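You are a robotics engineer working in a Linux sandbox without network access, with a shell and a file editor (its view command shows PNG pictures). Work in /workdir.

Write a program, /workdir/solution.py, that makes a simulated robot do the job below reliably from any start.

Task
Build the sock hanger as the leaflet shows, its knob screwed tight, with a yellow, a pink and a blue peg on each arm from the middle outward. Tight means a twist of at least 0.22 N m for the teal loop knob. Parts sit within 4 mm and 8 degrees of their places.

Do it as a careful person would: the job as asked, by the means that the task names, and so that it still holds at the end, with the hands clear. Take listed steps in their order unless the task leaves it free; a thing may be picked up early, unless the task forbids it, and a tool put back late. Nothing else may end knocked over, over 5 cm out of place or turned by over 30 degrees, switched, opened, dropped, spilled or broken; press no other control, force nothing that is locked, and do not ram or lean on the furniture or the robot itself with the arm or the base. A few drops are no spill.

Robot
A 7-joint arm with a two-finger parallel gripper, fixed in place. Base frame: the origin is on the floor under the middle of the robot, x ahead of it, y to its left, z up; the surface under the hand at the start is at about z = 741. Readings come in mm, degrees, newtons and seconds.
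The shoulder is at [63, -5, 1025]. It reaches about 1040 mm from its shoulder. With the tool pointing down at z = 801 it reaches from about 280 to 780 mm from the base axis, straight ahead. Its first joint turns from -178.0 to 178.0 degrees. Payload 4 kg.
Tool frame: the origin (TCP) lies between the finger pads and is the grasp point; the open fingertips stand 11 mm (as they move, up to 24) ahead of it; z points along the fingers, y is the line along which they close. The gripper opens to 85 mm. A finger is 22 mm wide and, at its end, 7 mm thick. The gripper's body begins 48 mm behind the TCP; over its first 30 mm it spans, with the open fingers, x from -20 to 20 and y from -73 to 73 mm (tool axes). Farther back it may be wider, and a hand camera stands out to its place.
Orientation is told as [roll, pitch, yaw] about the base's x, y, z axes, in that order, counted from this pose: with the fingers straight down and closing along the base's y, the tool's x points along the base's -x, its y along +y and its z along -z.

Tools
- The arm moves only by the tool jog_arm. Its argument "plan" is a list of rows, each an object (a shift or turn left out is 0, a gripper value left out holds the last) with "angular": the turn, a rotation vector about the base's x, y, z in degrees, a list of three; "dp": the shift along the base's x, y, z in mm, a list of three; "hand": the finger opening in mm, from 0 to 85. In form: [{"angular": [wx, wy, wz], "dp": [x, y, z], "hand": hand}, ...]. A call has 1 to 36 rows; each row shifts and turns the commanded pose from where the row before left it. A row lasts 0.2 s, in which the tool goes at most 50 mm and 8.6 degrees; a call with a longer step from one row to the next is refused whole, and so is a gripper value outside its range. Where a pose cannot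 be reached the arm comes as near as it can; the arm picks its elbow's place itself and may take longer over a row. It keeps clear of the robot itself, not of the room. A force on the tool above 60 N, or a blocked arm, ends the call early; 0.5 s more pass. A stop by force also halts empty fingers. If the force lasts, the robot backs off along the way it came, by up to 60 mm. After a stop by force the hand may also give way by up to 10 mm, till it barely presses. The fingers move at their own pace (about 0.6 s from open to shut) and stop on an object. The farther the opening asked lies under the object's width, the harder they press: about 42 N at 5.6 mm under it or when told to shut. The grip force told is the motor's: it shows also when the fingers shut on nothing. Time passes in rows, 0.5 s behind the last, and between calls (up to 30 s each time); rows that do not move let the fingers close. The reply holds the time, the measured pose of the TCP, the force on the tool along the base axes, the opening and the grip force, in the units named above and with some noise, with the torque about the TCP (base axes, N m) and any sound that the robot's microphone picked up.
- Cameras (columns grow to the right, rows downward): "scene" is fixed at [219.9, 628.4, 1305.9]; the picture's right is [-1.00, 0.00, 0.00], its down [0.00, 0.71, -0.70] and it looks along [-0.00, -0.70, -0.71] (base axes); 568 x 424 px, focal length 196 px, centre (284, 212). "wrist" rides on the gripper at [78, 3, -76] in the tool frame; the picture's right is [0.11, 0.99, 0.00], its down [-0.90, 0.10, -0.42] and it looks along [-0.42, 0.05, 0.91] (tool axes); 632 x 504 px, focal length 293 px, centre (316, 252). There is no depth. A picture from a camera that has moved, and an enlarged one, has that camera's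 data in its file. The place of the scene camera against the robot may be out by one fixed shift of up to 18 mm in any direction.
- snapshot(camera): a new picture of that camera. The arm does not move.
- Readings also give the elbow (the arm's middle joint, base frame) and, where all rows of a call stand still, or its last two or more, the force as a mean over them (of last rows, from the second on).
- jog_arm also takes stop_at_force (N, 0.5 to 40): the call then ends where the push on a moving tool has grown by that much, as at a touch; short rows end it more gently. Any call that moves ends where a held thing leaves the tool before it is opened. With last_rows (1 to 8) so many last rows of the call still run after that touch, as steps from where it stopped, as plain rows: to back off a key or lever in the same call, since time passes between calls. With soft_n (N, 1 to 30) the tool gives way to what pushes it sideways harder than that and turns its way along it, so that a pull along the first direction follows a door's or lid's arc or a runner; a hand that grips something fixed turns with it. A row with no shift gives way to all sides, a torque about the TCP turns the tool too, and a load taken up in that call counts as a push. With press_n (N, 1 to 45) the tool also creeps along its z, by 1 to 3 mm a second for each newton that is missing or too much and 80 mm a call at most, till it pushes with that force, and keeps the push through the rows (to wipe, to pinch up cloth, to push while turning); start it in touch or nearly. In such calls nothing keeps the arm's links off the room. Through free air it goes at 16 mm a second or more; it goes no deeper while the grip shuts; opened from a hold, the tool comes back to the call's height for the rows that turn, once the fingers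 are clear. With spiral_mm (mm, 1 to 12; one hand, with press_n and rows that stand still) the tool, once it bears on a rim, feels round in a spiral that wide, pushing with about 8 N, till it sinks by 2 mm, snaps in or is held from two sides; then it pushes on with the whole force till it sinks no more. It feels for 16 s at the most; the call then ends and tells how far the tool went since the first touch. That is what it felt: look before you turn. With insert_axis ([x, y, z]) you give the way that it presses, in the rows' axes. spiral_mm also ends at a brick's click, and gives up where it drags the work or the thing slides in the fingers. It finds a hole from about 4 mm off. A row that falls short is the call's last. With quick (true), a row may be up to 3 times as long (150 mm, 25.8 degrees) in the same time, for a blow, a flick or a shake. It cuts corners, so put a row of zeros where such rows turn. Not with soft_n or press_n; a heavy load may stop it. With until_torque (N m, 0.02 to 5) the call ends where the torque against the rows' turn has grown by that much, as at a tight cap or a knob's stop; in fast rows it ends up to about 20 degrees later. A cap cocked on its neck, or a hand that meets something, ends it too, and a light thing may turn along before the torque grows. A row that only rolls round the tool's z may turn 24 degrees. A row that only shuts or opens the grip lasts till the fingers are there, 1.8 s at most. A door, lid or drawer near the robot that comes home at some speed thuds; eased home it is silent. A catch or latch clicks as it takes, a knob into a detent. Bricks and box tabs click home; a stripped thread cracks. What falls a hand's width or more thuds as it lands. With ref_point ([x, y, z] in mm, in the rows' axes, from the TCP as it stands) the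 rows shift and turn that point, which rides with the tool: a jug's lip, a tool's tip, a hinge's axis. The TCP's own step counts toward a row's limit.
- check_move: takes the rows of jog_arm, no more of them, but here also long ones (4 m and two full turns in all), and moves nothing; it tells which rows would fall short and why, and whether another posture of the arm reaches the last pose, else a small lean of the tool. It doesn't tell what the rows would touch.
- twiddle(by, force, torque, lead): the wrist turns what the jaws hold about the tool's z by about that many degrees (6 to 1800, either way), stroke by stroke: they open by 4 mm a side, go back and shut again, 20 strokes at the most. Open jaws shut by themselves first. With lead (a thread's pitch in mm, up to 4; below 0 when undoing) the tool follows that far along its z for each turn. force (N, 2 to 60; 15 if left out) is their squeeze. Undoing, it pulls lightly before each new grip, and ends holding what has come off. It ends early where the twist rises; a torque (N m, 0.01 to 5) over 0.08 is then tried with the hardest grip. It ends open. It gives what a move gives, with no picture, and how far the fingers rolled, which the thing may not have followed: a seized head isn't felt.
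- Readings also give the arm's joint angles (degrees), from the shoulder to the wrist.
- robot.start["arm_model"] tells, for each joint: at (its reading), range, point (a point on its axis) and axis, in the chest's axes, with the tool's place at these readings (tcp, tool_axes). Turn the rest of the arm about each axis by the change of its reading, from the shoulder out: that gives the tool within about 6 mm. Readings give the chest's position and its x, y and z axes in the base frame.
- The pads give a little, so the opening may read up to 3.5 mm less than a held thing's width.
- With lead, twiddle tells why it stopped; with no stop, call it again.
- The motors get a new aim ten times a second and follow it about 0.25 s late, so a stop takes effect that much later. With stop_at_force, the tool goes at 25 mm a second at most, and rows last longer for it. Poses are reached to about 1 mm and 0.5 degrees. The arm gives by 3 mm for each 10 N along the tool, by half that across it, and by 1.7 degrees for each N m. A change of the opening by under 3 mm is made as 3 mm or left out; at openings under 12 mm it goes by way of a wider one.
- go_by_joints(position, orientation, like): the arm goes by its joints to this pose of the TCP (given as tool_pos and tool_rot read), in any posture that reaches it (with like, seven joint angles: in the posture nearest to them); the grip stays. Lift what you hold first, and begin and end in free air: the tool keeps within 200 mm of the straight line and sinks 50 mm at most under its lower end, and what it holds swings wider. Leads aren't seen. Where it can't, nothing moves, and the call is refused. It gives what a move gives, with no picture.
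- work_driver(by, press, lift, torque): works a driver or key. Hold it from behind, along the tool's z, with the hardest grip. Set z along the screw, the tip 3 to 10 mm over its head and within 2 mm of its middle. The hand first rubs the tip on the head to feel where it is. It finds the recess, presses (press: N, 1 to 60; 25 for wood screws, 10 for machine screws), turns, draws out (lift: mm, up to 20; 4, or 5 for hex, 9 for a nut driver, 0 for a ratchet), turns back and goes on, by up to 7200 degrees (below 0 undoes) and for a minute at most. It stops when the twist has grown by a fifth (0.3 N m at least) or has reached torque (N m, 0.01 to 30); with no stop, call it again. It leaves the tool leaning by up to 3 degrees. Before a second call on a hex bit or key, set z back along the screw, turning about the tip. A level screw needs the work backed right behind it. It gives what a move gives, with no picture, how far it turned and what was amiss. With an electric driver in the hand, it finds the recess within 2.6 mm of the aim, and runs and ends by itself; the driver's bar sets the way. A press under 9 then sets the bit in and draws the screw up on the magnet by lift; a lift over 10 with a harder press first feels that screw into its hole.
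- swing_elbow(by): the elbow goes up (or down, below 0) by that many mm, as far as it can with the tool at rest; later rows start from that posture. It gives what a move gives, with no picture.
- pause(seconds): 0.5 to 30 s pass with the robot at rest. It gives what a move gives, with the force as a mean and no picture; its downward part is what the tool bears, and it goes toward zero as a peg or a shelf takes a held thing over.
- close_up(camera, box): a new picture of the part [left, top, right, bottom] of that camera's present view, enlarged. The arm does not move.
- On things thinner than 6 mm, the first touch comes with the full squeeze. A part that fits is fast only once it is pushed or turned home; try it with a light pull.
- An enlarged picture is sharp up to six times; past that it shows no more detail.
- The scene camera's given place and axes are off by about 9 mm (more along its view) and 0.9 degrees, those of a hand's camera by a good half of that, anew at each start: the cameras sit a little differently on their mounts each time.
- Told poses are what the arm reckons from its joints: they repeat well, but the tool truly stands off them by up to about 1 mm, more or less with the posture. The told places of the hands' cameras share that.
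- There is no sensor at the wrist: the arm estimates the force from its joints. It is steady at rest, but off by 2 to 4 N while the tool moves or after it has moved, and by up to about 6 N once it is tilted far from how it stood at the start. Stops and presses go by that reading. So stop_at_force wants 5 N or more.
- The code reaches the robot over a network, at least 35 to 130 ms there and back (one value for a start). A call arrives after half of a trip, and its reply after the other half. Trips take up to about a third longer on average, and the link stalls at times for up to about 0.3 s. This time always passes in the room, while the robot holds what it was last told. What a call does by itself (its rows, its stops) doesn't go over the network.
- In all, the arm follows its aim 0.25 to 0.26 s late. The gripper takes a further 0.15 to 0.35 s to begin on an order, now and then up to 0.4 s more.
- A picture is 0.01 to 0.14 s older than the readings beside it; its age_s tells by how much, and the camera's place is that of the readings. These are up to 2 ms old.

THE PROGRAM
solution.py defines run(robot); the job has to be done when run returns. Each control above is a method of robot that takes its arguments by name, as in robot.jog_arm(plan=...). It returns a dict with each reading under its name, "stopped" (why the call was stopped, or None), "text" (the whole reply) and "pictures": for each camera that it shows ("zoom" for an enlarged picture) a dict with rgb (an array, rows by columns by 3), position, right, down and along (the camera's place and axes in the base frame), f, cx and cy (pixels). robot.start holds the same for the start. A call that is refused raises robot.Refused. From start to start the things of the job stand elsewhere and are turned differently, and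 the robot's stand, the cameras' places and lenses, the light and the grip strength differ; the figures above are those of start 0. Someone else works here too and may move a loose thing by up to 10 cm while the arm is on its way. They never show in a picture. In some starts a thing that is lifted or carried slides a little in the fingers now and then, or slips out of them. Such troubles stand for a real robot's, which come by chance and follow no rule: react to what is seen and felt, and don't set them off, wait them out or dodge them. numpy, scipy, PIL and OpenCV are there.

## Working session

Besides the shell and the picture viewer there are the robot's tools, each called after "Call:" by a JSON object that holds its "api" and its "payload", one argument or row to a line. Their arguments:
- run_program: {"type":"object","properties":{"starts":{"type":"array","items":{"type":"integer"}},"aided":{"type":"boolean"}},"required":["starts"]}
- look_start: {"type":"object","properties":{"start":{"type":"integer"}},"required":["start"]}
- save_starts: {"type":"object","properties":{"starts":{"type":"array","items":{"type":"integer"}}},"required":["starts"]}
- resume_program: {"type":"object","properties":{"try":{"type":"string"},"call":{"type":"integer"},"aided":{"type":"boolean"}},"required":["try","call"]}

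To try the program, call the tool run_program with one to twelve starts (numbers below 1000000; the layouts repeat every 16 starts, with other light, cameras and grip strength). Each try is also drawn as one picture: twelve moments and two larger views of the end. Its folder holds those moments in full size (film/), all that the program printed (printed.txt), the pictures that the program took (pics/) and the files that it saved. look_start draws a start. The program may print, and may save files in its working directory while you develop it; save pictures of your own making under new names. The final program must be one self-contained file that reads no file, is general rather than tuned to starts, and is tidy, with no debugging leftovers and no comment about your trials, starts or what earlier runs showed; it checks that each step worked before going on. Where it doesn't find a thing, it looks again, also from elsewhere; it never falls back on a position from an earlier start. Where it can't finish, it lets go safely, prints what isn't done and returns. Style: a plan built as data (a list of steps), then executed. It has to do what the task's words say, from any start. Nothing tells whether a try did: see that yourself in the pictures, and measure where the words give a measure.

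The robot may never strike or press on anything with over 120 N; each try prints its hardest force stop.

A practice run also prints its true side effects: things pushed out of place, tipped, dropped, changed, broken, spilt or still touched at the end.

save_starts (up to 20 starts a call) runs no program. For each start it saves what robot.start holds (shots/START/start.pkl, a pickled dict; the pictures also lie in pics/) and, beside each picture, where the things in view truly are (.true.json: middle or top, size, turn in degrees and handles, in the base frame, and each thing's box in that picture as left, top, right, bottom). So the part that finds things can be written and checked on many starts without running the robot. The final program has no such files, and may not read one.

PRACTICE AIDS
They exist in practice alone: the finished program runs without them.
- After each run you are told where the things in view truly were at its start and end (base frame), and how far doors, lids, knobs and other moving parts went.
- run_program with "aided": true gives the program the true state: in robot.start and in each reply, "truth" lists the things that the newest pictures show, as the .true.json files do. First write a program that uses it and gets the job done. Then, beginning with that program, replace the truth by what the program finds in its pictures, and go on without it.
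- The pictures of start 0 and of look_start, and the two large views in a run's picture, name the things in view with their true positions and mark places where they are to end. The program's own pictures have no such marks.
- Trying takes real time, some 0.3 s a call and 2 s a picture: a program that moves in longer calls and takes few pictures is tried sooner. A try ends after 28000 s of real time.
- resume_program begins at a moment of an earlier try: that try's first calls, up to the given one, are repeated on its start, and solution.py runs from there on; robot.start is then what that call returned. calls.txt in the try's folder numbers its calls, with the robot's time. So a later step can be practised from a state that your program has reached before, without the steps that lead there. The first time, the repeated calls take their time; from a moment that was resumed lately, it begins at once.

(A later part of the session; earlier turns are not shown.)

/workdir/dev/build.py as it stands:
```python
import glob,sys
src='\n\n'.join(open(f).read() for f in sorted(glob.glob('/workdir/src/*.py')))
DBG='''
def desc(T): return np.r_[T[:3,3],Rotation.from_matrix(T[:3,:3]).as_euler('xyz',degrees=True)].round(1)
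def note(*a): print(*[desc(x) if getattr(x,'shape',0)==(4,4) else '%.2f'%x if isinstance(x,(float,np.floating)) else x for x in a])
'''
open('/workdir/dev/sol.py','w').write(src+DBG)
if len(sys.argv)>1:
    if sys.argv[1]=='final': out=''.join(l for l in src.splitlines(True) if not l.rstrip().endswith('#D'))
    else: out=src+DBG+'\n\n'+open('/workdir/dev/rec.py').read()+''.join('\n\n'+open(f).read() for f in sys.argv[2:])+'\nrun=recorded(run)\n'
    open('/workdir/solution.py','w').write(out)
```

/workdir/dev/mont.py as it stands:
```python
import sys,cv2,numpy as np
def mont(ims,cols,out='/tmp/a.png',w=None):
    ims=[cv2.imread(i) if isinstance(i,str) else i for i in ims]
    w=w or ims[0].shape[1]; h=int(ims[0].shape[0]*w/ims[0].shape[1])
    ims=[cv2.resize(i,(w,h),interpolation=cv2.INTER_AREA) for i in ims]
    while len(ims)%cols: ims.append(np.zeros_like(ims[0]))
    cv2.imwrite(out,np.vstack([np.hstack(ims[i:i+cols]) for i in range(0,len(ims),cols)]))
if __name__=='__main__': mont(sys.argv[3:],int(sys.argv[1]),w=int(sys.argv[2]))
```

```bash
cd /workdir; cat src/80_builder.py
```

```text
# ---------------------------------------------------------------- the plan

TIGHT = 0.22
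STRONG = 29.0
THREAD_PITCH = 1.25


@dataclass(frozen=True)
class Place:
    """Where a part belongs on its host, and how deep it goes in."""
    name: str
    kind: str
    host: str
    depth: float
    x: float = 0.0
    z: float = 0.0
    yaw: float = 0.0

    def seat(self, scale):
        return turn(z=self.yaw) @ shift(scale * self.x, 0, scale * self.z)

    def home(self, scene):
        return scene.hanger[self.host].frame @ self.seat(scene.scale)

    def model(self, scene):
        return Thing(self.kind, scene.kinds[self.kind].shape, self.home(scene))


def goals_at(places, scene):
    return [Goal(place.home(scene) @ turn(z=spin)) for place in places for spin in scene.kinds[place.kind].spins]


@dataclass(frozen=True)
class Step:
    """A method of the builder, with the places that it concerns."""
    title: str
    action: str
    places: tuple = ()


SOCKETS = tuple(Place(f"arm {side + 1}", "arm", "stand", TENON_DEPTH, SOCKET_OFFSET, yaw=90 * side) for side in range(4))
COVER = Place("cover", "cover", "stand", STUD_HEIGHT - BAR_HEIGHT, z=BAR_HEIGHT)
KNOB_STARTED = Place("knob", "knob", "stand", KNOB_LEAD_IN, z=STUD_HEIGHT - KNOB_LEAD_IN)
KNOB = Place("knob", "knob", "stand", 0, z=BAR_HEIGHT + COVER_HEIGHT)
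SLOTS = [tuple(Place(f"{peg} on {socket.name}", peg, socket.name, SHANK_LENGTH, SLOT_FIRST + rank * SLOT_PITCH, BAR_HEIGHT)
               for socket in SOCKETS) for rank, peg in enumerate(PEGS)]
WHOLE = (*SOCKETS, COVER, KNOB, *itertools.chain(*SLOTS))

PLAN = [
    Step("find the kit", "survey"),
    Step("clear the ground under the hanger", "clear_ground", (*SOCKETS, COVER, KNOB_STARTED, *itertools.chain(*SLOTS))),
    Step("set the four arms into the hub", "mount", SOCKETS),
    Step("lay the cover on the arms", "mount", (COVER,)),
    Step("set the knob on the stud", "mount", (KNOB_STARTED,)),
    Step("screw the knob tight", "tighten", (*SOCKETS, COVER, KNOB)),
    Step("hang a yellow peg in each inner slot", "mount", SLOTS[0]),
    Step("hang a pink peg in each middle slot", "mount", SLOTS[1]),
    Step("hang a blue peg in each outer slot", "mount", SLOTS[2]),
    Step("leave the hanger where it stood", "put_back"),
    Step("set the arms square", "straighten", SOCKETS),
    Step("check the whole hanger", "review", WHOLE),
]


def surely_tight(twists):
    """Whether the latest measures of the twist lie above the mark by more than their noise explains."""
    return any(np.mean(twists[-count:]) - 0.19 / np.sqrt(count) > TIGHT for count in range(2, len(twists) + 1))


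class Builder:
    """Carries out the steps of the plan."""

    def __init__(self, robot):
        self.arm, self.scene = Arm(robot), Scene()
        self.pilot = Pilot(self.arm, self.scene)
        self.scout = Scout(self.pilot)
        self.handler = Handler(self.scout)
        self.planner = self.handler.planner
        self.clamped = False
        self.left_sites = []

    @property
    def handle(self):
        return self.scene.hanger["knob" if self.clamped else "stand"]

    def perform(self, step):
        """Does a step; after a mishap it takes stock and tries again, as long as it gets on."""
        mishaps = []
        while True:
            try:
                if mishaps and step.places:
                    self.recover(step.places)
                return getattr(self, step.action)(*step.places)
            except Trouble as trouble:
                mishaps.append(len(self.scene.hanger))
                if mishaps.count(mishaps[-1]) > 5:
                    raise
                print(f"Trying again to {step.title}, as {trouble}.")

    def recover(self, places):
        self.handler.unload()
        near = self.arm.frame[:3, 3]
        self.step_back()
        empty = [place for place in places if place.name not in self.scene.hanger and self.scout.missing(place.kind)]
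        views = self.view_hanger() if empty else []
        for place in empty:
            part = self.sighting(place, views)
            if part and self.scout.missing(place.kind):
                self.scene.hanger[place.name] = part
                self.inspect(place, views)
        self.scout.restock(near)

    def survey(self):
        self.scout.survey()
        if any(map(self.scout.missing, KIT)):
            self.scout.restock(self.scene.fixtures["tray"].middle)
        note("scale", self.scene.scale * 100, "table", self.scene.table, "fix", self.arm.fix)  #D

    def foresee(self, filled):
        """A planner for the scene as it will be once these places are filled."""
        later = self.planner.without(*(part for part in self.scene.loose if any(part.kind == place.kind for place in filled)))
        for place in filled:
            later.scene.hanger[place.name] = place.model(later.scene)
        return later

    def clear_ground(self, *places):
        """Moves those parts aside that the growing hanger would keep the hand from."""
        for part in list(self.scene.loose):
            own = [place for place in places if place.kind == part.kind]
            later = self.foresee(places[:places.index(own[0])])
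            if part in self.scene.loose and not later.can_take(part) and self.planner.can_take(part):
                self.shift_for_grip([part], goals_at(own, later.scene), later)

    def mount(self, *places):
        """Fills those places that are empty."""
        def awkward(part):
            return part.frame[2, 2] < 0.7 or np.linalg.norm((part.middle - scene.stand.middle)[:2]) < 200

        scene, name = self.scene, places[0].kind
        for _ in range(len(places) + 6):
            empty = [place for place in places if place.name not in scene.hanger]
            if not empty:
                return
            save_state(self.scout, name)  #D
            parts, goals = [part for part in scene.loose if part.kind == name], goals_at(empty, scene)
            move = self.planner.choose(filter(awkward, parts), goals) or self.planner.choose(parts, goals)
            if not move:
                if parts and (self.shift_for_grip(parts, goals) or self.make_room(parts, goals)):
                    continue
                raise Trouble(f"the {name} is out of the hand's reach" if parts else f"one {name} is missing")
            place = min(empty, key=lambda place: gap(place.home(scene), move.goal.frame)[0])
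            host, seats = scene.hanger[place.host], [place.seat(scene.scale) @ turn(z=spin) for spin in scene.kinds[name].spins]
            self.handler.take(move)
            scene.hanger[place.name] = self.handler.insert(host, seats, scene.scale * place.depth)
            self.inspect(place, [self.arm.look(scene.hanger[place.name].points, 15)])
        raise Trouble(f"no grip suits the {name}")

    def shift_for_grip(self, parts, goals, later=None):
        """Lays one of the parts down anew, if it can then be gripped as the goals require."""
        move = next(filter(None, (self.planner.stopover(part, goals, later) for part in parts)), None)
        if move:
            self.handler.take(move)
            self.handler.set_down([move.goal])
            self.scout.restock(move.goal.frame[:3, 3])
        return bool(move)

    def make_room(self, parts, goals):
        """Sets the hanger a little aside, if that lets the hand get at one of the parts."""
        site = self.planner.sidestep(self.handle, parts, goals)
        if site is not None:
            left = self.scene.stand.frame
            self.handler.carry_hanger(self.handle, site)
            self.left_sites.append(left)
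            self.step_back()
            self.scout.restock(parts[0].middle)
        return site is not None

    def put_back(self):
        while self.left_sites:
            self.handler.carry_hanger(self.handle, self.left_sites[-1])
            self.step_back()
            if max(gap(self.scene.stand.frame, self.left_sites[-1])) > 10:
                raise Trouble("the hanger is not back at its site")
            self.left_sites.pop()

    def sighting(self, place, views):
        """The part that the views show in its place or part way in, or None."""
        scene = self.scene
        part = scene.hanger.get(place.name, place.model(scene))
        seen = scene.locate(part, views, (2, 2, 2, 3, 3, 5), [rise * UP for rise in np.arange(5, place.depth - 8, 6)])
        note("  sighting", place.name, inverse(place.home(self.scene)) @ seen.frame, seen.quality)  #D
        return seen if seen.quality > 0.5 else None

    def seated(self, place, part):
        """Whether the part sits in its place, but for its play; arms and cover sag a little till they are clamped."""
        home, spins = place.home(self.scene), self.scene.kinds[place.kind].spins
        skews = [gap(home @ turn(z=spin), part.frame)[1] for spin in spins]
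        skew = angle(home[:3, 2], part.frame[:3, 2]) if len(spins) > 2 else min(skews)
        leeway = 2.7 if place.kind in PEGS else 4 if self.clamped else 6
        return np.linalg.norm(part.middle - part.at(home @ turn(z=yaw_between(home, part.frame))).middle) < leeway and skew < 8

    def inspect(self, place, views):
        """Makes sure that a part sits in its place, with a closer look and a push if need be."""
        scene, part = self.scene, self.scene.hanger[place.name]
        seen = self.sighting(place, views)
        for closer in range(3):
            if seen and self.seated(place, seen) and (closer or seen.quality > 0.65):
                break
            if closer:
                if not seen or seen.frame[2, 2] < 0.95 or not scene.kinds[place.kind].pushes:
                    break
                part.frame = seen.frame
                self.handler.push_home(part, place.home(scene))
            self.step_back()
            seen = self.sighting(place, self.scout.two_views(part.middle, part.radius + 10))
        part.frame = (seen or part).frame
        if not seen or not self.seated(place, seen):
            if place.kind in PEGS or not self.clamped:
                del scene.hanger[place.name]
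                scene.loose += [part] if seen else []
            raise Trouble(f"the {place.name} is not in its place")
        if self.clamped:
            self.square_up()

    def square_up(self):
        """Notes that the clamped parts lie level in their places; only their turn about the vertical has play."""
        for place in WHOLE:
            if place.name in self.scene.hanger:
                part = self.scene.hanger[place.name]
                part.frame = shift(*place.home(self.scene)[:3, 3]) @ turn(z=bearing(part.frame[:3, 0]))

    def step_back(self):
        self.pilot.rise()
        self.arm.grip(85)
        self.scout.check_hanger()

    def view_hanger(self):
        views = self.scout.two_views(self.scene.stand.frame[:3, 3], 180)
        seen = self.scene.fit_hanger(self.scene.stand.frame, views)
        if seen.quality > 0.6:
            self.scene.move_hanger(seen.frame)
        return views

    def reach_for_knob(self, knob, grips):
        """Brings the fingers round the knob with that grip which leaves the wrist room to turn."""
        knob.frame = shift(*self.scene.stand.frame[:2, 3], knob.frame[2, 3]) @ turn(z=bearing(knob.frame[:3, 0]))
        grip = cheapest([(abs(self.arm.reach.joints(knob.frame @ grip.frame)[6] - 60), grip) for grip in grips],
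                        lambda grip: 0 if self.planner.play(knob, grip) else np.inf)
        if not grip:
            raise Trouble("the hand has no room over the knob")
        self.handler.reach_for(knob, grip, (1, 1, 1, 0.01, 0.01, 10))
        return grip

    def turn_body(self, knob):
        """Runs the knob down its thread and turns it on by small steps; tells whether that has made it tight."""
        arm, twists = self.arm, []
        grip = self.reach_for_knob(knob, [grip for grip in self.scene.kinds["knob"].grips if grip.frame[2, 2] < -0.999])
        if any(arm.do("twiddle", by=720, force=20, torque=0.1, lead=THREAD_PITCH)["stopped"] for _ in range(6)):
            while len(twists) < 12 and not surely_tight(twists):
                start = pose((knob.frame @ grip.frame)[:3, :3], arm.frame[:3, 3])
                arm.follow(arm.reach.line(arm.frame, start, arm.spin_to(start)))
                twists.append(arm.wring(grip.width))
            self.square_up()
        note("twists", np.array(twists), arm.strength)  #D
        return surely_tight(twists) and arm.strength > STRONG

    def turn_loop(self, knob):
        """Turns the knob on by its loop, like a wing nut; tells whether that has made it tight."""
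        scale, twists = self.scene.scale, []
        grip = self.reach_for_knob(knob, grips(shift(z=scale * KNOB_HEIGHT + 2.5), 2 * scale * LOOP_WIRE, (0,)))
        while len(twists) < 6 and not surely_tight(twists):
            twists.append(self.arm.wring(grip.width))
        note("twists by loop", np.array(twists), self.arm.strength)  #D
        return surely_tight(twists)

    def tighten(self, *clamped):
        """Screws the knob tight by its round body, and by its loop as well where the fingers are too weak for that.

        A stand that has turned along is turned back.
        """
        scene, knob, site = self.scene, self.scene.hanger["knob"], self.scene.stand.frame
        save_state(self.scout, "tighten")  #D
        for way in (self.turn_body, self.turn_loop):
            tight = way(knob)
            self.handler.back_off()
            self.step_back()
            views = self.view_hanger()
            knob.frame = best(fit(knob.at(knob.frame @ turn(z=yaw)), views, (1, 1, 3, 1, 1, 15), 3, scene.things(knob))
                              for yaw in range(0, 180, 20)).frame
            if tight:
                break
        else:
            raise Trouble("the knob does not get tight")
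        self.clamped = True
        for place in clamped:
            self.inspect(place, views)
        if abs(yaw_between(site, scene.stand.frame)) > 18:
            self.handler.carry_hanger(knob, pose(site[:3, :3], scene.stand.frame[:3, 3]))
            self.step_back()

    def straighten(self, *places):
        """Swings those arms back that stand to one side within the play of their sockets."""
        scene = self.scene
        for leeway in (0.9, 1.3, 2.5, 2.5):
            self.step_back()
            views = self.view_hanger()
            for place in places:
                self.inspect(place, views)
            turns = {place: yaw_between(scene.hanger[place.name].frame, place.home(scene)) for place in places}
            note("turns", np.array(list(turns.values())))  #D
            crooked = [place for place in places if abs(turns[place]) > leeway]
            if not crooked:
                return
            for place in crooked:
                self.handler.swivel(scene.hanger[place.name], turns[place])
                scene.hanger[place.name].frame = place.home(scene)
                self.square_up()
        raise Trouble("an arm stays askew")

    def review(self, *places):
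        """Looks the hanger over, after hanging up any peg that has come off."""
        for place in places:
            self.mount(place)
        self.step_back()
        views = self.view_hanger()
        for place in places:
            self.inspect(place, views)

    def stand_clear(self):
        self.handler.unload()
        with contextlib.suppress(Trouble):
            self.put_back()
        self.pilot.rise()
        self.arm.grip(85)
        self.arm.slide(self.arm.reach.drawn_in(shift(z=60) @ self.arm.frame))


def run(robot):
    builder, steps = Builder(robot), list(PLAN)
    try:
        while steps:
            builder.perform(steps[0])
            steps.pop(0)
        print("The hanger is built.")
    except Trouble as trouble:
        print(f"Stopped, as {trouble}. Not done: {'; '.join(step.title for step in steps)}.")
    try:
        builder.stand_clear()
    except Trouble as trouble:
        print(f"The hand is not clear, as {trouble}.")
```

```bash
cd /workdir; cat src/30_scene.py; cat src/25_search.py
```

```text
# ---------------------------------------------------------------- what is where

# How far, along and about the base axes, a thing may lie off its expected pose.
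ANYHOW = (6, 6, 10, 8, 8, 8)
ON_TABLE = (8, 8, 1, 0.2, 0.2, 4)
RESTING = (5, 5, 0.7, 2.5, 2.5, 5)
HANGING = (4, 4, 0.02, 0.02, 0.02, 10)
STANDING = (5, 5, 0.02, 0.01, 0.01, 3)
MOUNTED = (3, 3, 0.4, 0.2, 0.2, 2)

ON_HEAD = rectangle(3, 12, HEAD_HEIGHT - 2)


class Scene:
    """The table's height, the fixtures, the loose parts and the hanger as far as it is built."""

    def __init__(self):
        self.table = ROUGH_TABLE
        self.scale = 1.0
        self.kinds = {}
        self.fixtures = {}
        self.loose = []
        self.hanger = {}

    @property
    def stand(self):
        return self.hanger["stand"]

    def things(self, *but):
        return [thing for thing in (*self.fixtures.values(), *self.loose, *self.hanger.values()) if thing not in but]

    def hangs(self, part):
        """Whether the part is a peg in the rack."""
        above = part.frame[2, 3] - self.table - self.scale * (MAT_HEIGHT + RAIL_HEIGHT)
        return part.kind in PEGS and part.frame[2, 2] > 0.9 and above > -4

    def clearance(self, moving, *but):
        return min([moving.bottom - self.table, ROOMY] + [thing.clearance(moving) for thing in self.things(*but)])

    def refit(self, thing, views, slack, reach=4.0, offset=(0, 0, 0)):
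        """The thing as the views show it, with a quality that also counts its colour."""
        others = self.things(thing)
        seen = fit(thing.at(shift(*offset) @ thing.frame), views, slack, reach, others)
        return seen.at(seen.frame, seen.quality * min(1, 1.15 * fill(seen, views, others)))

    def locate(self, thing, views, slack, offsets):
        """Refits the thing, and if that leaves doubt, also from the offsets."""
        seen = self.refit(thing, views, slack)
        if seen.quality < 0.8 and len(offsets):
            other = best(self.refit(thing, views, slack, offset=offset) for offset in offsets)
            return other if other.quality > seen.quality + 0.08 else seen
        return seen

    def righted(self, part, views, *but):
        """The part, or the arm rolled over if the views show its tenon's edges on the other side."""
        def shown(arm):
            bar, tenon = arm.shape.solids
            tenon = Thing("tenon", Shape("any", [tenon], extras=[bar]), arm.frame)
            return sum(np.sum(find_edges(tenon, view, 0.8, self.things(*but)).weights - 0.65) for view in views)

        if part.kind != "arm":
            return part
        note("  righted", shown(part) - shown(part.at(part.frame @ self.kinds["arm"].twins[0])))  #D
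        return max(part, part.at(part.frame @ self.kinds["arm"].twins[0], part.quality), key=shown)

    def rested(self, part):
        """The part's frame, raised by the little that would leave it sunk into the table or the tray."""
        supports = [self.fixtures["tray"].clearance(part)] if "tray" in self.fixtures else []
        sunk = -min(0, part.bottom - self.table, *supports)
        return shift(z=sunk if sunk < 4 else 0) @ part.frame

    def inland(self, points):
        """How far the points lie within the part of the table that the fixtures and the stand span."""
        feet = np.vstack([carry(thing.frame, thing.shape.wire) for thing in (*self.fixtures.values(), self.hanger["foot"])])
        edges = ConvexHull(feet[feet[:, 2] < self.table + 15, :2]).equations
        return -(points[..., :2] @ edges[:, :2].T + edges[:, 2]).max(-1)

    def on_foot(self):
        return [part for part in self.loose if np.linalg.norm((part.middle - self.stand.middle)[:2]) < self.scale * FOOT_RADIUS]

    def hanger_at(self, frame):
        return [thing.at(frame @ inverse(self.stand.frame) @ thing.frame) for thing in self.hanger.values()]

    def fit_hanger(self, frame, views):
        stand, *riders = self.hanger_at(frame)
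        return fit(stand, views, STANDING, 5, self.things(*self.hanger.values()), riders=riders)

    def move_hanger(self, frame):
        for thing, moved in zip(self.hanger.values(), self.hanger_at(frame)):
            thing.frame = moved.frame

    def find_hanger(self, views):
        """The stand, wherever near its last place the views show it with what it carries."""
        stand, frames = self.stand, []
        bars = Shape("teal", [Solid(carry(inverse(stand.frame) @ thing.frame, thing.shape.solids[0].points))
                              for thing in self.hanger.values() if thing.kind == "arm"])
        rests = [stand.frame @ turn(z=yaw) for yaw in range(0, 360, 4)]
        for view in views:
            chart = Chart(view, stand.frame[:3, 3], 320, 2.5)
            frames += spot_hub(chart, stand.shape, stand.frame[2, 3], 2)
            if bars.solids:
                frames += [frame for _, frame in chart.spot(bars, rests, likeness(chart.rgb, bars), 3)]
        found = best(self.fit_hanger(frame, views) for frame in frames + [stand.frame])
        twins = [self.fit_hanger(found.frame @ turn(z=yaw), views) for yaw in (0, 90, 180, 270)]
        return max(twins, key=lambda twin: twin.quality - gap(twin.frame, stand.frame)[1] / 1500)

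    def spots(self, name, views, middle, half):
        """Guesses at things of a kind on the table, the rack or the hanger near a point, the likeliest first."""
        kind, spots = self.kinds[name], []
        floors = self.table + self.scale * np.array([0, RAIL_HEIGHT + MAT_HEIGHT, HUB_HEIGHT + BAR_HEIGHT])
        floor = floors[np.argmin(np.abs(floors + 20 - middle[2]))]
        for view in views:
            chart = Chart(view, (*middle[:2], floor + 20), half, half / 120, self.things())
            like = likeness(chart.rgb, kind.shape, rare=True)
            for (lie, height), first in itertools.product(kind.rests, (0, 180)):
                rests = [shift(z=floor + height) @ turn(z=yaw) @ lie @ shift(*-kind.shape.middle)
                         for yaw in range(first, first + 180, kind.yaw_step)]
                spots += chart.spot(kind.shape, rests, like, 5)
        return [Thing(name, kind.shape, frame, score) for score, frame in sorted(spots, key=lambda spot: -spot[0])]

    def settled(self, guess, views, *but):
        """The guess at a loose part, refitted; it loses in quality as far as it sinks into the table or other things."""
        others = self.things(*but)
        thing = fit(fit(guess, views, ANYHOW, 5, others), views, ANYHOW, 3, others)
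        core = carry(thing.frame, thing.shape.core)
        sunk = np.any([core[:, 2] < self.table - 2] + [other.contains(core + 2 * UP) for other in others], 0).mean()
        return thing.at(thing.frame, thing.quality * min(1, 1.15 * fill(thing, views, others)) * max(0, 1 - 1.5 * sunk))

    def polished(self, thing, views, *but):
        """Fits a doubtful part anew from poses round about, for as long as that helps."""
        while 0.3 < thing.quality < 0.85:
            other = best(self.settled(thing.at(thing.frame @ jolt), views, *but) for jolt in thing.shape.jolts)
            if other.quality < thing.quality + 0.04:
                break
            thing = other
        return thing

    def find(self, name, views, middle, half):
        """The things of a kind, not known so far, that the views show near a point; the surest first."""
        def covers(front, thing):
            core = carry(thing.frame, thing.shape.core)
            return np.mean([front.hides(view.eye, core, 2, beyond=9) for view in views]) > 0.45

        tried, found = [], []
        for guess in self.spots(name, views, middle, half):
            if sum(covers(thing, guess) * (1 + 4 * (thing.quality > 0.75)) for thing in tried) < 8:
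                tried.append(self.settled(guess, views))
        for thing in sorted(tried, key=lambda thing: -thing.quality):
            if thing.quality > 0.3 and not any(covers(better, thing) for better in found):
                twins = [self.settled(thing.at(thing.frame @ twin), views) for twin in self.kinds[name].twins]
                found.append(self.righted(self.polished(best([thing] + twins), views), views))
        return sorted(found, key=lambda thing: -thing.quality)

    def mats(self, name, views, middle, half):
        return [fit(guess, views, ON_TABLE, 8, self.things()) for guess in self.spots(name, views, middle, half)]

    def track(self, mat, riders, views):
        """Follows the tray or the rack, and what rides on it, if the views show that it has been nudged."""
        if np.mean([view.shows(mat.points) for view in views]) > 0.5:
            others = self.things(mat, *riders)
            seen = fit(mat, views, ON_TABLE, 8, others)
            if seen.quality < 0.35:
                seen = best(fit(mat.at(mat.frame @ shift(*offset) @ turn(z=yaw)), views, ON_TABLE, 8, others)
                            for offset in circle(14, 0, 6) for yaw in (-7, 0, 7))
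            note("  track", mat.kind, inverse(mat.frame) @ seen.frame, seen.quality)  #D
            if seen.quality > 0.35 and np.abs(seen.points - mat.points).max() > 4:
                for thing in (*riders, mat):
                    thing.frame = seen.frame @ inverse(mat.frame) @ thing.frame

    def hooks(self, rack):
        """The frames in which pegs hang in the rack."""
        return [rack.frame @ shift(*self.scale * np.array([rail * RAIL_PITCH, place * PEG_PITCH, RAIL_HEIGHT])) @ turn(z=90)
                for rail in (-1, 0, 1) for place in (-1.5, -0.5, 0.5, 1.5)]

    def pegs_on(self, rack, views):
        """The pegs that the views show hanging in the rack."""
        pegs, others = [], self.things(*self.loose) + [rack]
        for frame in self.hooks(rack):
            colours = colours_at(carry(frame, ON_HEAD), views, others)
            for name in PEGS:
                shape = self.kinds[name].shape
                if len(colours) and likeness(colours[None], shape).mean() > 0.3:
                    pegs.append(Thing(name, shape, frame))
        return pegs
class Chart:
    """A square of a picture redrawn as if seen from above, true at the level of its middle."""

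    def __init__(self, view, middle, half, grain, others=()):
        self.view, self.middle, self.grain = view, np.asarray(middle, float), grain
        ticks = np.arange(-half, half + grain, grain)
        self.points = self.middle + np.stack(np.broadcast_arrays(ticks[None], ticks[:, None], 0.0), -1)
        self.rgb = view.sample(view.project(self.points), 0.8)
        self.seen = view.shows(self.points.reshape(-1, 3), others).reshape(self.rgb.shape[:2])

    def stencil(self, shape, frame):
        """Weights that reward the shape's silhouette and punish its holes and surround."""
        eye = self.view.eye

        def flatten(points):
            rays = carry(frame, points) - eye
            return (eye + rays * (self.middle[2] - eye[2]) / rays[:, 2:] - self.middle)[:, :2] / self.grain

        band = max(3, int(np.ceil(5 / self.grain)))
        half = int(np.abs(flatten(shape.points)).max()) + band + 2
        body, holes = np.zeros((2, 2 * half + 1, 2 * half + 1), np.uint8)
        slant = unit(eye - self.middle) @ frame[:3, 2]
        layers = [(body, solid.points) for solid in shape.solids]
        layers += [(holes, rim.corners) for rim in shape.rims if rim.hole and rim.facing * slant > 0.6]
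        for layer, points in layers:
            cv2.fillConvexPoly(layer, cv2.convexHull(np.int32(16 * (flatten(points) + half))), 1, shift=4)
        surround = cv2.dilate(body, np.ones((3, 3), np.uint8), iterations=band) & ~body
        body &= ~holes
        share = min(0.5, 3 * holes.sum() / body.sum())
        return np.float32(body / body.sum() - share * holes / max(holes.sum(), 1) - (1 - share) * surround / surround.sum())

    def in_line(self, shape, rest, point):
        """The frame rest, shifted level till the shape's middle is seen at that point of the chart."""
        middle, ray = carry(rest, shape.middle), point - self.view.eye
        return shift(*(self.view.eye + ray * (middle[2] - self.view.eye[2]) / ray[2] - middle)) @ rest

    def spot(self, shape, rests, like, count):
        """Scores and frames, each a shifted one of rests, at which the shape best covers the map like."""
        like = np.float32(np.where(self.seen, like, 0.25))
        stencils = (self.stencil(shape, self.in_line(shape, rest, self.middle)) for rest in rests)
        scores = np.array([cv2.filter2D(like, -1, stencil, borderType=cv2.BORDER_CONSTANT) for stencil in stencils])
        top, which = scores.max(0), scores.argmax(0)
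        peaks = np.argwhere((top >= cv2.dilate(top, np.ones((11, 11), np.uint8))) & (top > 0.25))
        peaks = sorted(map(tuple, peaks), key=lambda cell: -top[cell])[:count]
        return [(top[cell], self.in_line(shape, rests[which[cell]], self.points[cell])) for cell in peaks]


def spot_hub(chart, shape, level, count):
    """Frames at which the chart shows a bright disc with the hub's four dark sockets."""
    top = Shape("white", [Solid(shape.points * (1, 1, 0.01))], shape.rims)
    rests = [shift(z=level) @ turn(z=yaw) for yaw in range(0, 90, 6)]
    return [frame for _, frame in chart.spot(top, rests, chart.rgb.min(2) / 128, count)]


def find_hub(view, middle, half):
    """The best match of the stand's hub near a point, or None."""
    shape, chart = stand_shape(1), Chart(view, middle, half, max(1, half / 130))
    hubs = [Thing("stand", shape, frame) for rise in (-20, -7, 7, 20) for frame in spot_hub(chart, shape, middle[2] + rise, 2)]
    for reach in (6, 3):
        hubs = [fit(hub, [view], (10, 10, 15, 1.5, 1.5, 8), reach) for hub in hubs]
    return best(hubs) if hubs and best(hubs).quality > 0.68 else None


def find_leaflet(views, near):
    """Tries every place behind a point of the table for a pale board with wood round its foot."""
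    def border(inset):
        edge = LEAFLET_WIDTH / 2 - inset
        return ([(0, y, 2 * inset) for y in np.linspace(-195, 195, 10)]
                + [(0, y, z) for y in (-edge, edge) for z in (25, 50, 75, 100)])

    places = near + [(x, y, 0) for x in range(50, 520, 12) for y in range(-360, 360, 12)]
    dullness = [np.clip(rgb.min(2) / (rgb.max(2) + 15), 0.5, 0.8)
                for rgb in (cv2.GaussianBlur(view.rgb, (0, 0), 2) for view in views)]
    found = []
    for yaw in range(-42, 43, 3):
        points = places[:, None] + carry(turn(z=yaw) @ turn(y=LEAFLET_LEAN), border(12) + border(-12))
        scores = 0
        for view, dull in zip(views, dullness):
            values = cv2.remap(dull, np.float32(view.project(points)), None, cv2.INTER_NEAREST, borderValue=np.nan)
            within, without = np.split(values, 2, axis=1)
            scores += np.nansum(np.clip(within - without, -0.08, 0.08), axis=1)
        found.append((scores.max(), shift(*places[scores.argmax()]) @ turn(z=yaw)))
    return best(fit(Thing("leaflet", leaflet_shape(), frame), views, (12, 12, 1, 0.3, 0.3, 3), 12)
                for _, frame in sorted(found, key=lambda entry: -entry[0])[:4])


def calibrate(sightings):
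    """Solves for the camera's true seat, the kit's scale and the hub's pose.

    Each sighting is a view and the hub, of scale 1, as fitted to that view alone.
    """
    def sure_edges(view, hub):
        hub = hub.at(hub.frame @ turn(z=90 * round(turn_between(hub.frame, first)[2] / 90)))
        edges = find_edges(hub, view, 0.6)
        pixel = np.linalg.norm(view.eye - hub.middle) / view.focus
        edges.weights *= (np.abs(edges.misses(inverse(view.frame) @ hub.frame)) < 1.2 * pixel) / pixel
        return edges

    def model(x):
        return nudge(x[:6]), shift(*x[6:9]) @ turn(z=x[9]), x[10]

    def misses(x):
        fix, hub, scale = model(x)
        sways = x[11:].reshape(-1, 3)
        terms = [x[:3] / 6, x[3:6] / 0.7, sways.ravel() / 0.3]
        for (view, _), edges, sway in zip(sightings, seen, sways):
            sized = inverse(view.told @ fix) @ shift(*sway) @ hub @ np.diag([scale, scale, scale, 1])
            terms.append(edges.weights * edges.misses(sized))
        return np.concatenate(terms)

    first = sightings[0][1].frame
    seen = [sure_edges(*sighting) for sighting in sightings]
    x = np.r_[np.zeros(6), first[:3, 3], bearing(first[:3, 0]), 1, np.zeros(3 * len(sightings))]
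    x = least_squares(misses, x).x
    return *model(x), np.abs(x[11:]).max()
```

```bash
cd /workdir; cat dev/dv.py; cat dev/f.sh; sh dev/f.sh 030_start82 0 60 | cut -c1-220 | head -70; sh dev/f.sh 030_start75 0 100 | cut -c1-220 | head -90
```

```text
import sys,pickle,glob,json,os
sys.path.insert(0,'/workdir/dev')
os.system('python3 /workdir/dev/build.py')
import sol
from sol import *
from mont import mont
np.set_printoptions(linewidth=200,suppress=True,precision=2)
def draw(view,things,others=(),col=(0,0,255)):
    im=np.clip(view.rgb[:,:,::-1],0,255).astype(np.uint8).copy()
    for t in things:
        eye=carry(inverse(t.frame),view.eye); per=view.focus/np.linalg.norm(eye-t.shape.middle)
        p,a,o=contour(t.shape,eye,max(.5,5/per)); P=carry(t.frame,p); k=view.shows(P,others)
        for u,kk in zip(view.project(P),k):
            if abs(u).max()<3000: cv2.circle(im,(int(u[0]*16),int(u[1]*16)),14,col if kk else (255,128,0),-1,cv2.LINE_AA,4)
        u=view.project(t.middle)
        if abs(u).max()<3000: cv2.putText(im,'%.2f'%t.quality,(int(u[0]),int(u[1])),0,.5,(255,255,255),1)
    return im
def desc(T): return np.r_[T[:3,3],Rotation.from_matrix(T[:3,:3]).as_euler('xyz',degrees=True)].round(2)
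def toolof(r): return pose(Rotation.from_euler('xyz',r['tool_rot'],degrees=True).as_matrix()@np.diag([-1.,1,-1]),r['tool_pos'])
from scipy.spatial import cKDTree
def fit_dims(names,cases,rounds=4,reach=1.0,verbose=True):
    """cases: (make(), frame, views)"""
    x0=np.array([getattr(sol,n) for n in names],float); x=x0.copy(); frames=[c[1] for c in cases]
    def setp(x):
        for n,v in zip(names,x): setattr(sol,n,float(v))
    for it in range(rounds):
        setp(x); H=np.eye(len(x))/4; g=(x-x0)/4; allr=[]
        for ci,(make,_,views) in enumerate(cases):
            t=fit(Thing('x',make(),frames[ci]),views,reach=1.5); frames[ci]=t.frame
            obs=[]
            for v in views:
                e=find_edges(t,v,reach if it<rounds-1 else reach/2); C=carry(inverse(v.frame)@t.frame,e.points); C=C-e.planes*(C*e.planes).sum(1)[:,None]; k=e.weights>.5; obs.append(C[k]/C[k,2:])
            def res(shape,m):
                out=[]
                for k,(v,o) in enumerate(zip(views,obs)):
                    F=shift(*(m[3+3*k:6+3*k] if k else (0,0,0)))@t.frame@nudge(m); M=inverse(v.frame)@F
                    p,a,_=contour(shape,inverse(M)[:3,3],.25); C=carry(M,p); A=a@M[:3,:3].T
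                    j=cKDTree(C[:,:2]/C[:,2:]).query(o[:,:2])[1]; out.append(((o*C[j,2:]-C[j])*A[j]).sum(1))
                return np.concatenate(out)
            n=3+3*len(views); sh=make(); r=res(sh,np.zeros(n)); allr.append(r)
            Jp=np.array([(res(sh,.02*np.eye(n)[i])-r)/.02 for i in range(n)]).T; Jx=[]
            for i in range(len(x)):
                setp(x+.02*np.eye(len(x))[i]); Jx.append((res(make(),np.zeros(n))-r)/.02)
            setp(x); Jx=np.array(Jx).T
            tol=[.5,.3,.15,.1,.1,.1,.1][it]
            w=(1/(1+(r/tol)**2)**2/.2**2)*(abs(Jx).max(1)<3)*(abs(Jp).max(1)<4)
            Hp=Jp.T@(Jp*w[:,None])+np.diag(np.r_[np.full(6,.01),np.full(n-6,1/.09)]); B=Jx.T@(Jp*w[:,None])
            H+=Jx.T@(Jx*w[:,None])-B@np.linalg.solve(Hp,B.T); g+=Jx.T@(r*w)-B@np.linalg.solve(Hp,Jp.T@(r*w))
        x=x-np.linalg.solve(H,g)
    setp(x); sd=np.sqrt(np.diag(np.linalg.inv(H)))
    print(', '.join('%s=%.2f(%.2f)'%a for a in zip(names,x,sd)),'| med',np.median(abs(np.concatenate(allr))).round(3))
    return [fit(Thing('x',c[0](),f),c[2],reach=1) for c,f in zip(cases,frames)]
class Log:
    def __init__(s,d):
        if isinstance(d,int): d=glob.glob('/workdir/runs/%03d_*'%d)[0]
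        s.d=d; s.L=pickle.load(open(d+'/log.pkl','rb')); s.files={}
        fs=sorted(glob.glob(d+'/pics/*.png'),key=lambda f:int(os.path.basename(f).split('_')[0]))
        fs=[f for f in fs if not os.path.basename(f).startswith('000_')]
        s.pics=[i for i,(n,kw,r) in enumerate(s.L) if i and r['pictures']]
        s.files=dict(zip(s.pics,fs[-len(s.pics):] if len(fs)-len(s.pics) in (1,2) else fs))
    def pic(s,i):
        p=dict(list(s.L[i][2]['pictures'].values())[0]); p['rgb']=cv2.imread(s.files[i])[:,:,::-1].copy(); return p
    def reading(s,i):
        while 'tool_pos' not in s.L[i][2]: i-=1
        return s.L[i][2]
    def view(s,i,fix=np.eye(4),bal=(1,1,1)):
        v=View(s.pic(i),fix,bal); r=s.reading(i); v.tool=toolof(r); v.blockers=[Thing('fingers',finger_shape(round(r['opening'])),v.tool)]; return v
def surveys():
    cal=pickle.load(open('/workdir/dev/cal.pkl','rb'))
    for d,(fix,hub,scale) in cal.items():
        L=Log(d); vs=[L.view(i,fix) for i in L.pics[7:13]]
        w=colours_at(carry(hub,scale*np.vstack([circle(35,1.5),circle(35,-146),circle(55,-146)])),vs+[L.view(i,fix) for i in L.pics[1:4]],[Thing('s',stand_shape(scale),hub)]); L.nw=(w.max(1)<248).sum(); w=np.median(w[w.max(1)<248],0); bal=w.mean()/w
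        L.V=[L.view(i,fix,bal) for i in L.pics[:15]]; L.hub=hub; L.scale=scale; L.table=hub[2,3]-HUB_HEIGHT*scale; L.T=L.L[0][2]['truth']; L.n=int(d.split('start')[1]); L.white=w
        yield L
class End(BaseException): pass
class Replay:
    class Refused(Exception): pass
    def __init__(s,d,stop=None): s.log=Log(d); s.i=0; s.start=s.log.L[0][2]; s.stop=stop or len(s.log.L)-1
    def __getattr__(s,name):
        def call(**kw):
            s.i+=1
            if s.i>s.stop or s.log.L[s.i][0]!=name: raise End(s.i)
            r=dict(s.log.L[s.i][2])
            if 'refused' in r: raise s.Refused(r['refused'])
            if r['pictures']: r['pictures']={list(r['pictures'])[0]:s.log.pic(s.i)}
            return r
        return call
def hsv(c): return cv2.cvtColor(np.float32(c).reshape(1,-1,3),cv2.COLOR_RGB2HSV)[0]*[1,100,1]
def state(d,call=None):
    """scout with the last state saved at or before call"""
    d=d if '/' in d else '/workdir/runs/'+d
    ns=sorted(int(os.path.basename(f)[5:-4]) for f in glob.glob(d+'/state[0-9]*.pkl')); n=max(k for k in ns if call is None or k<=call)
    R=Replay(d); R.i=0
    while R.log.L[R.i+1][0]!='snapshot': R.i+=1
    arm=Arm(R); sc=Scene(); L=R.log; arm.reading=L.reading(call or n)
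    arm.fix,arm.balance,s,sc.table,(fx,lo,bu),held=pickle.load(open(d+'/state%d.pkl'%n,'rb')); sc.scale=s; sc.kinds=kinds_of(s)
    def mk(k,f): return Thing(k,stand_shape(s) if k=='stand' else foot_shape(s) if k=='foot' else post_shape(s) if k=='post' else leaflet_shape() if k=='leaflet' else sc.kinds[k].shape,f)
    sc.fixtures={n:mk(k,f) for n,k,f in fx}; sc.loose=[mk(k,f) for n,k,f in lo]; sc.hanger={n:mk(k,f) for n,k,f in bu}; arm.held=held and mk(*held)
    sc.fixtures['post']=mk('post',sc.fixtures['tray'].frame)
    for k,t in (pickle.load(open(d+'/tints.pkl','rb')) if os.path.exists(d+'/tints.pkl') else {}).items(): sc.kinds[k].shape.tint=t
    S=Scout(Pilot(arm,sc)); S.L=L; S.v=lambda i:L.view(i,arm.fix,arm.balance); return S
def zoomed(view,things,others=(),reach=None,size=560,margin=12):
    """crop round things, with model contour and found edges"""
    p=view.project(np.vstack([t.points for t in things])); p=np.clip(p,0,view.size); a=p.min(0)-margin; n=(np.ptp(p,axis=0)+2*margin).max(); k=size/n
    im=cv2.warpAffine(np.clip(view.rgb[:,:,::-1],0,255).astype(np.uint8),np.float32([[k,0,-a[0]*k],[0,k,-a[1]*k]]),(size,size),flags=cv2.INTER_CUBIC)
    for t in things:
        e=find_edges(t,view,reach or 1,[o for o in (*others,*things) if o is not t]); P=carry(t.frame,e.points); m=e.misses(inverse(view.frame)@t.frame)
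        Q=P-(e.planes@view.frame[:3,:3].T)*m[:,None]
        for u,q,w in zip((view.project(P)-a)*k,(view.project(Q)-a)*k,e.weights):
            cv2.circle(im,(int(u[0]*16),int(u[1]*16)),18,(0,0,255),-1,cv2.LINE_AA,4)
            if reach and w>.3: cv2.circle(im,(int(q[0]*16),int(q[1]*16)),18,(0,255,0) if w>.8 else (255,0,0),-1,cv2.LINE_AA,4)
    cv2.putText(im,' '.join('%.2f'%t.quality for t in things[:4]),(5,20),0,.6,(0,255,255),2)
    return im
awk -F'[][]' -v a=$2 -v b=$3 '$2>=a && $2<=b' runs/$1/out.txt | grep -v "righted\|entered\|SAVED\|tint\|by joints" | sed -E 's/ +/ /g' | cut -c1-150
[28] calibrate 7 [ 3.2 -5.9 15.3 -0.4 0.6 -0.3] [590.8 279.9 896.6 0. 0. 68.8] 97.09 0.59
[35] rack [ 521.2 -49.6 751.2 0.1 0. -177.4] 0.45 12
[46] stock arm [438.6 583.5 763.8 6.3 -9.8 -23.4] 1.00
[46] stock arm [491.8 723.3 776. -0.3 -0. -4.4] 1.00
[46] stock arm [485.2 651.6 776.2 0.2 0. 7.1] 0.99
[46] stock arm [495.5 614.8 776.4 0.1 0.1 0.7] 0.96
[46] stock cover [706.4 678.4 748.3 -1.3 -2.8 0.8] 0.92
[46] stock knob [701.9 459. 741.5 -0.9 -0.3 164.7] 0.99
[46] scale 97.09 table 741.44 fix [ 3.2 -5.9 15.3 -0.4 0.6 -0.3]
[46] take arm [438.6 583.5 764.8 6.3 -9.8 -23.4] grip [ 14. 0. 25.1 180. 0. 180. ] 24.37 0.00 10
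[50] hanger [-1.7 -0.6 0. -0. 0. -0.9] 0.98
[52] seen [-0.1 -0.9 -0.6 -3. 0. -0.1] 0.93
[57] shut 24.40 [ 0.1 -0.2 0.1 -0.3 0.3 -0.1] [0.05 1.58 1.35]
[24] calibrate 8 [-1. -6.8 5.6 -0.3 0. 0.2] [462.2 345.1 905.3 0. 0. 2.4] 103.52 0.37
[31] rack [534.3 12.8 749.6 0. -0.1 -18.4] 0.19 12
[39] stock arm [481.2 503.1 777.2 0.6 0. 22. ] 0.99
[39] stock arm [500.9 679.6 773.6 0.2 13.5 104.8] 0.96
[39] stock arm [454.8 566. 777.5 -0.3 0.1 18.9] 0.92
[39] stock arm [453.9 621.7 777.7 -0.1 0.1 18.7] 0.82
[39] stock cover [ 660.3 693.9 757.5 -0.5 1.8 -175.5] 0.99
[39] stock knob [653.8 552.5 765.7 83.1 88.1 97.8] 0.99
[39] Looking again, as the tray is not in sight.
[65] Looking again, as the tray is not in sight.
[65] Trying again to find the kit, as the kit was not found.
[75] Looking again, as the arms are not in sight.
[87] Looking again, as the arms are not in sight.
[87] Trying again to find the kit, as the kit was not found.
```

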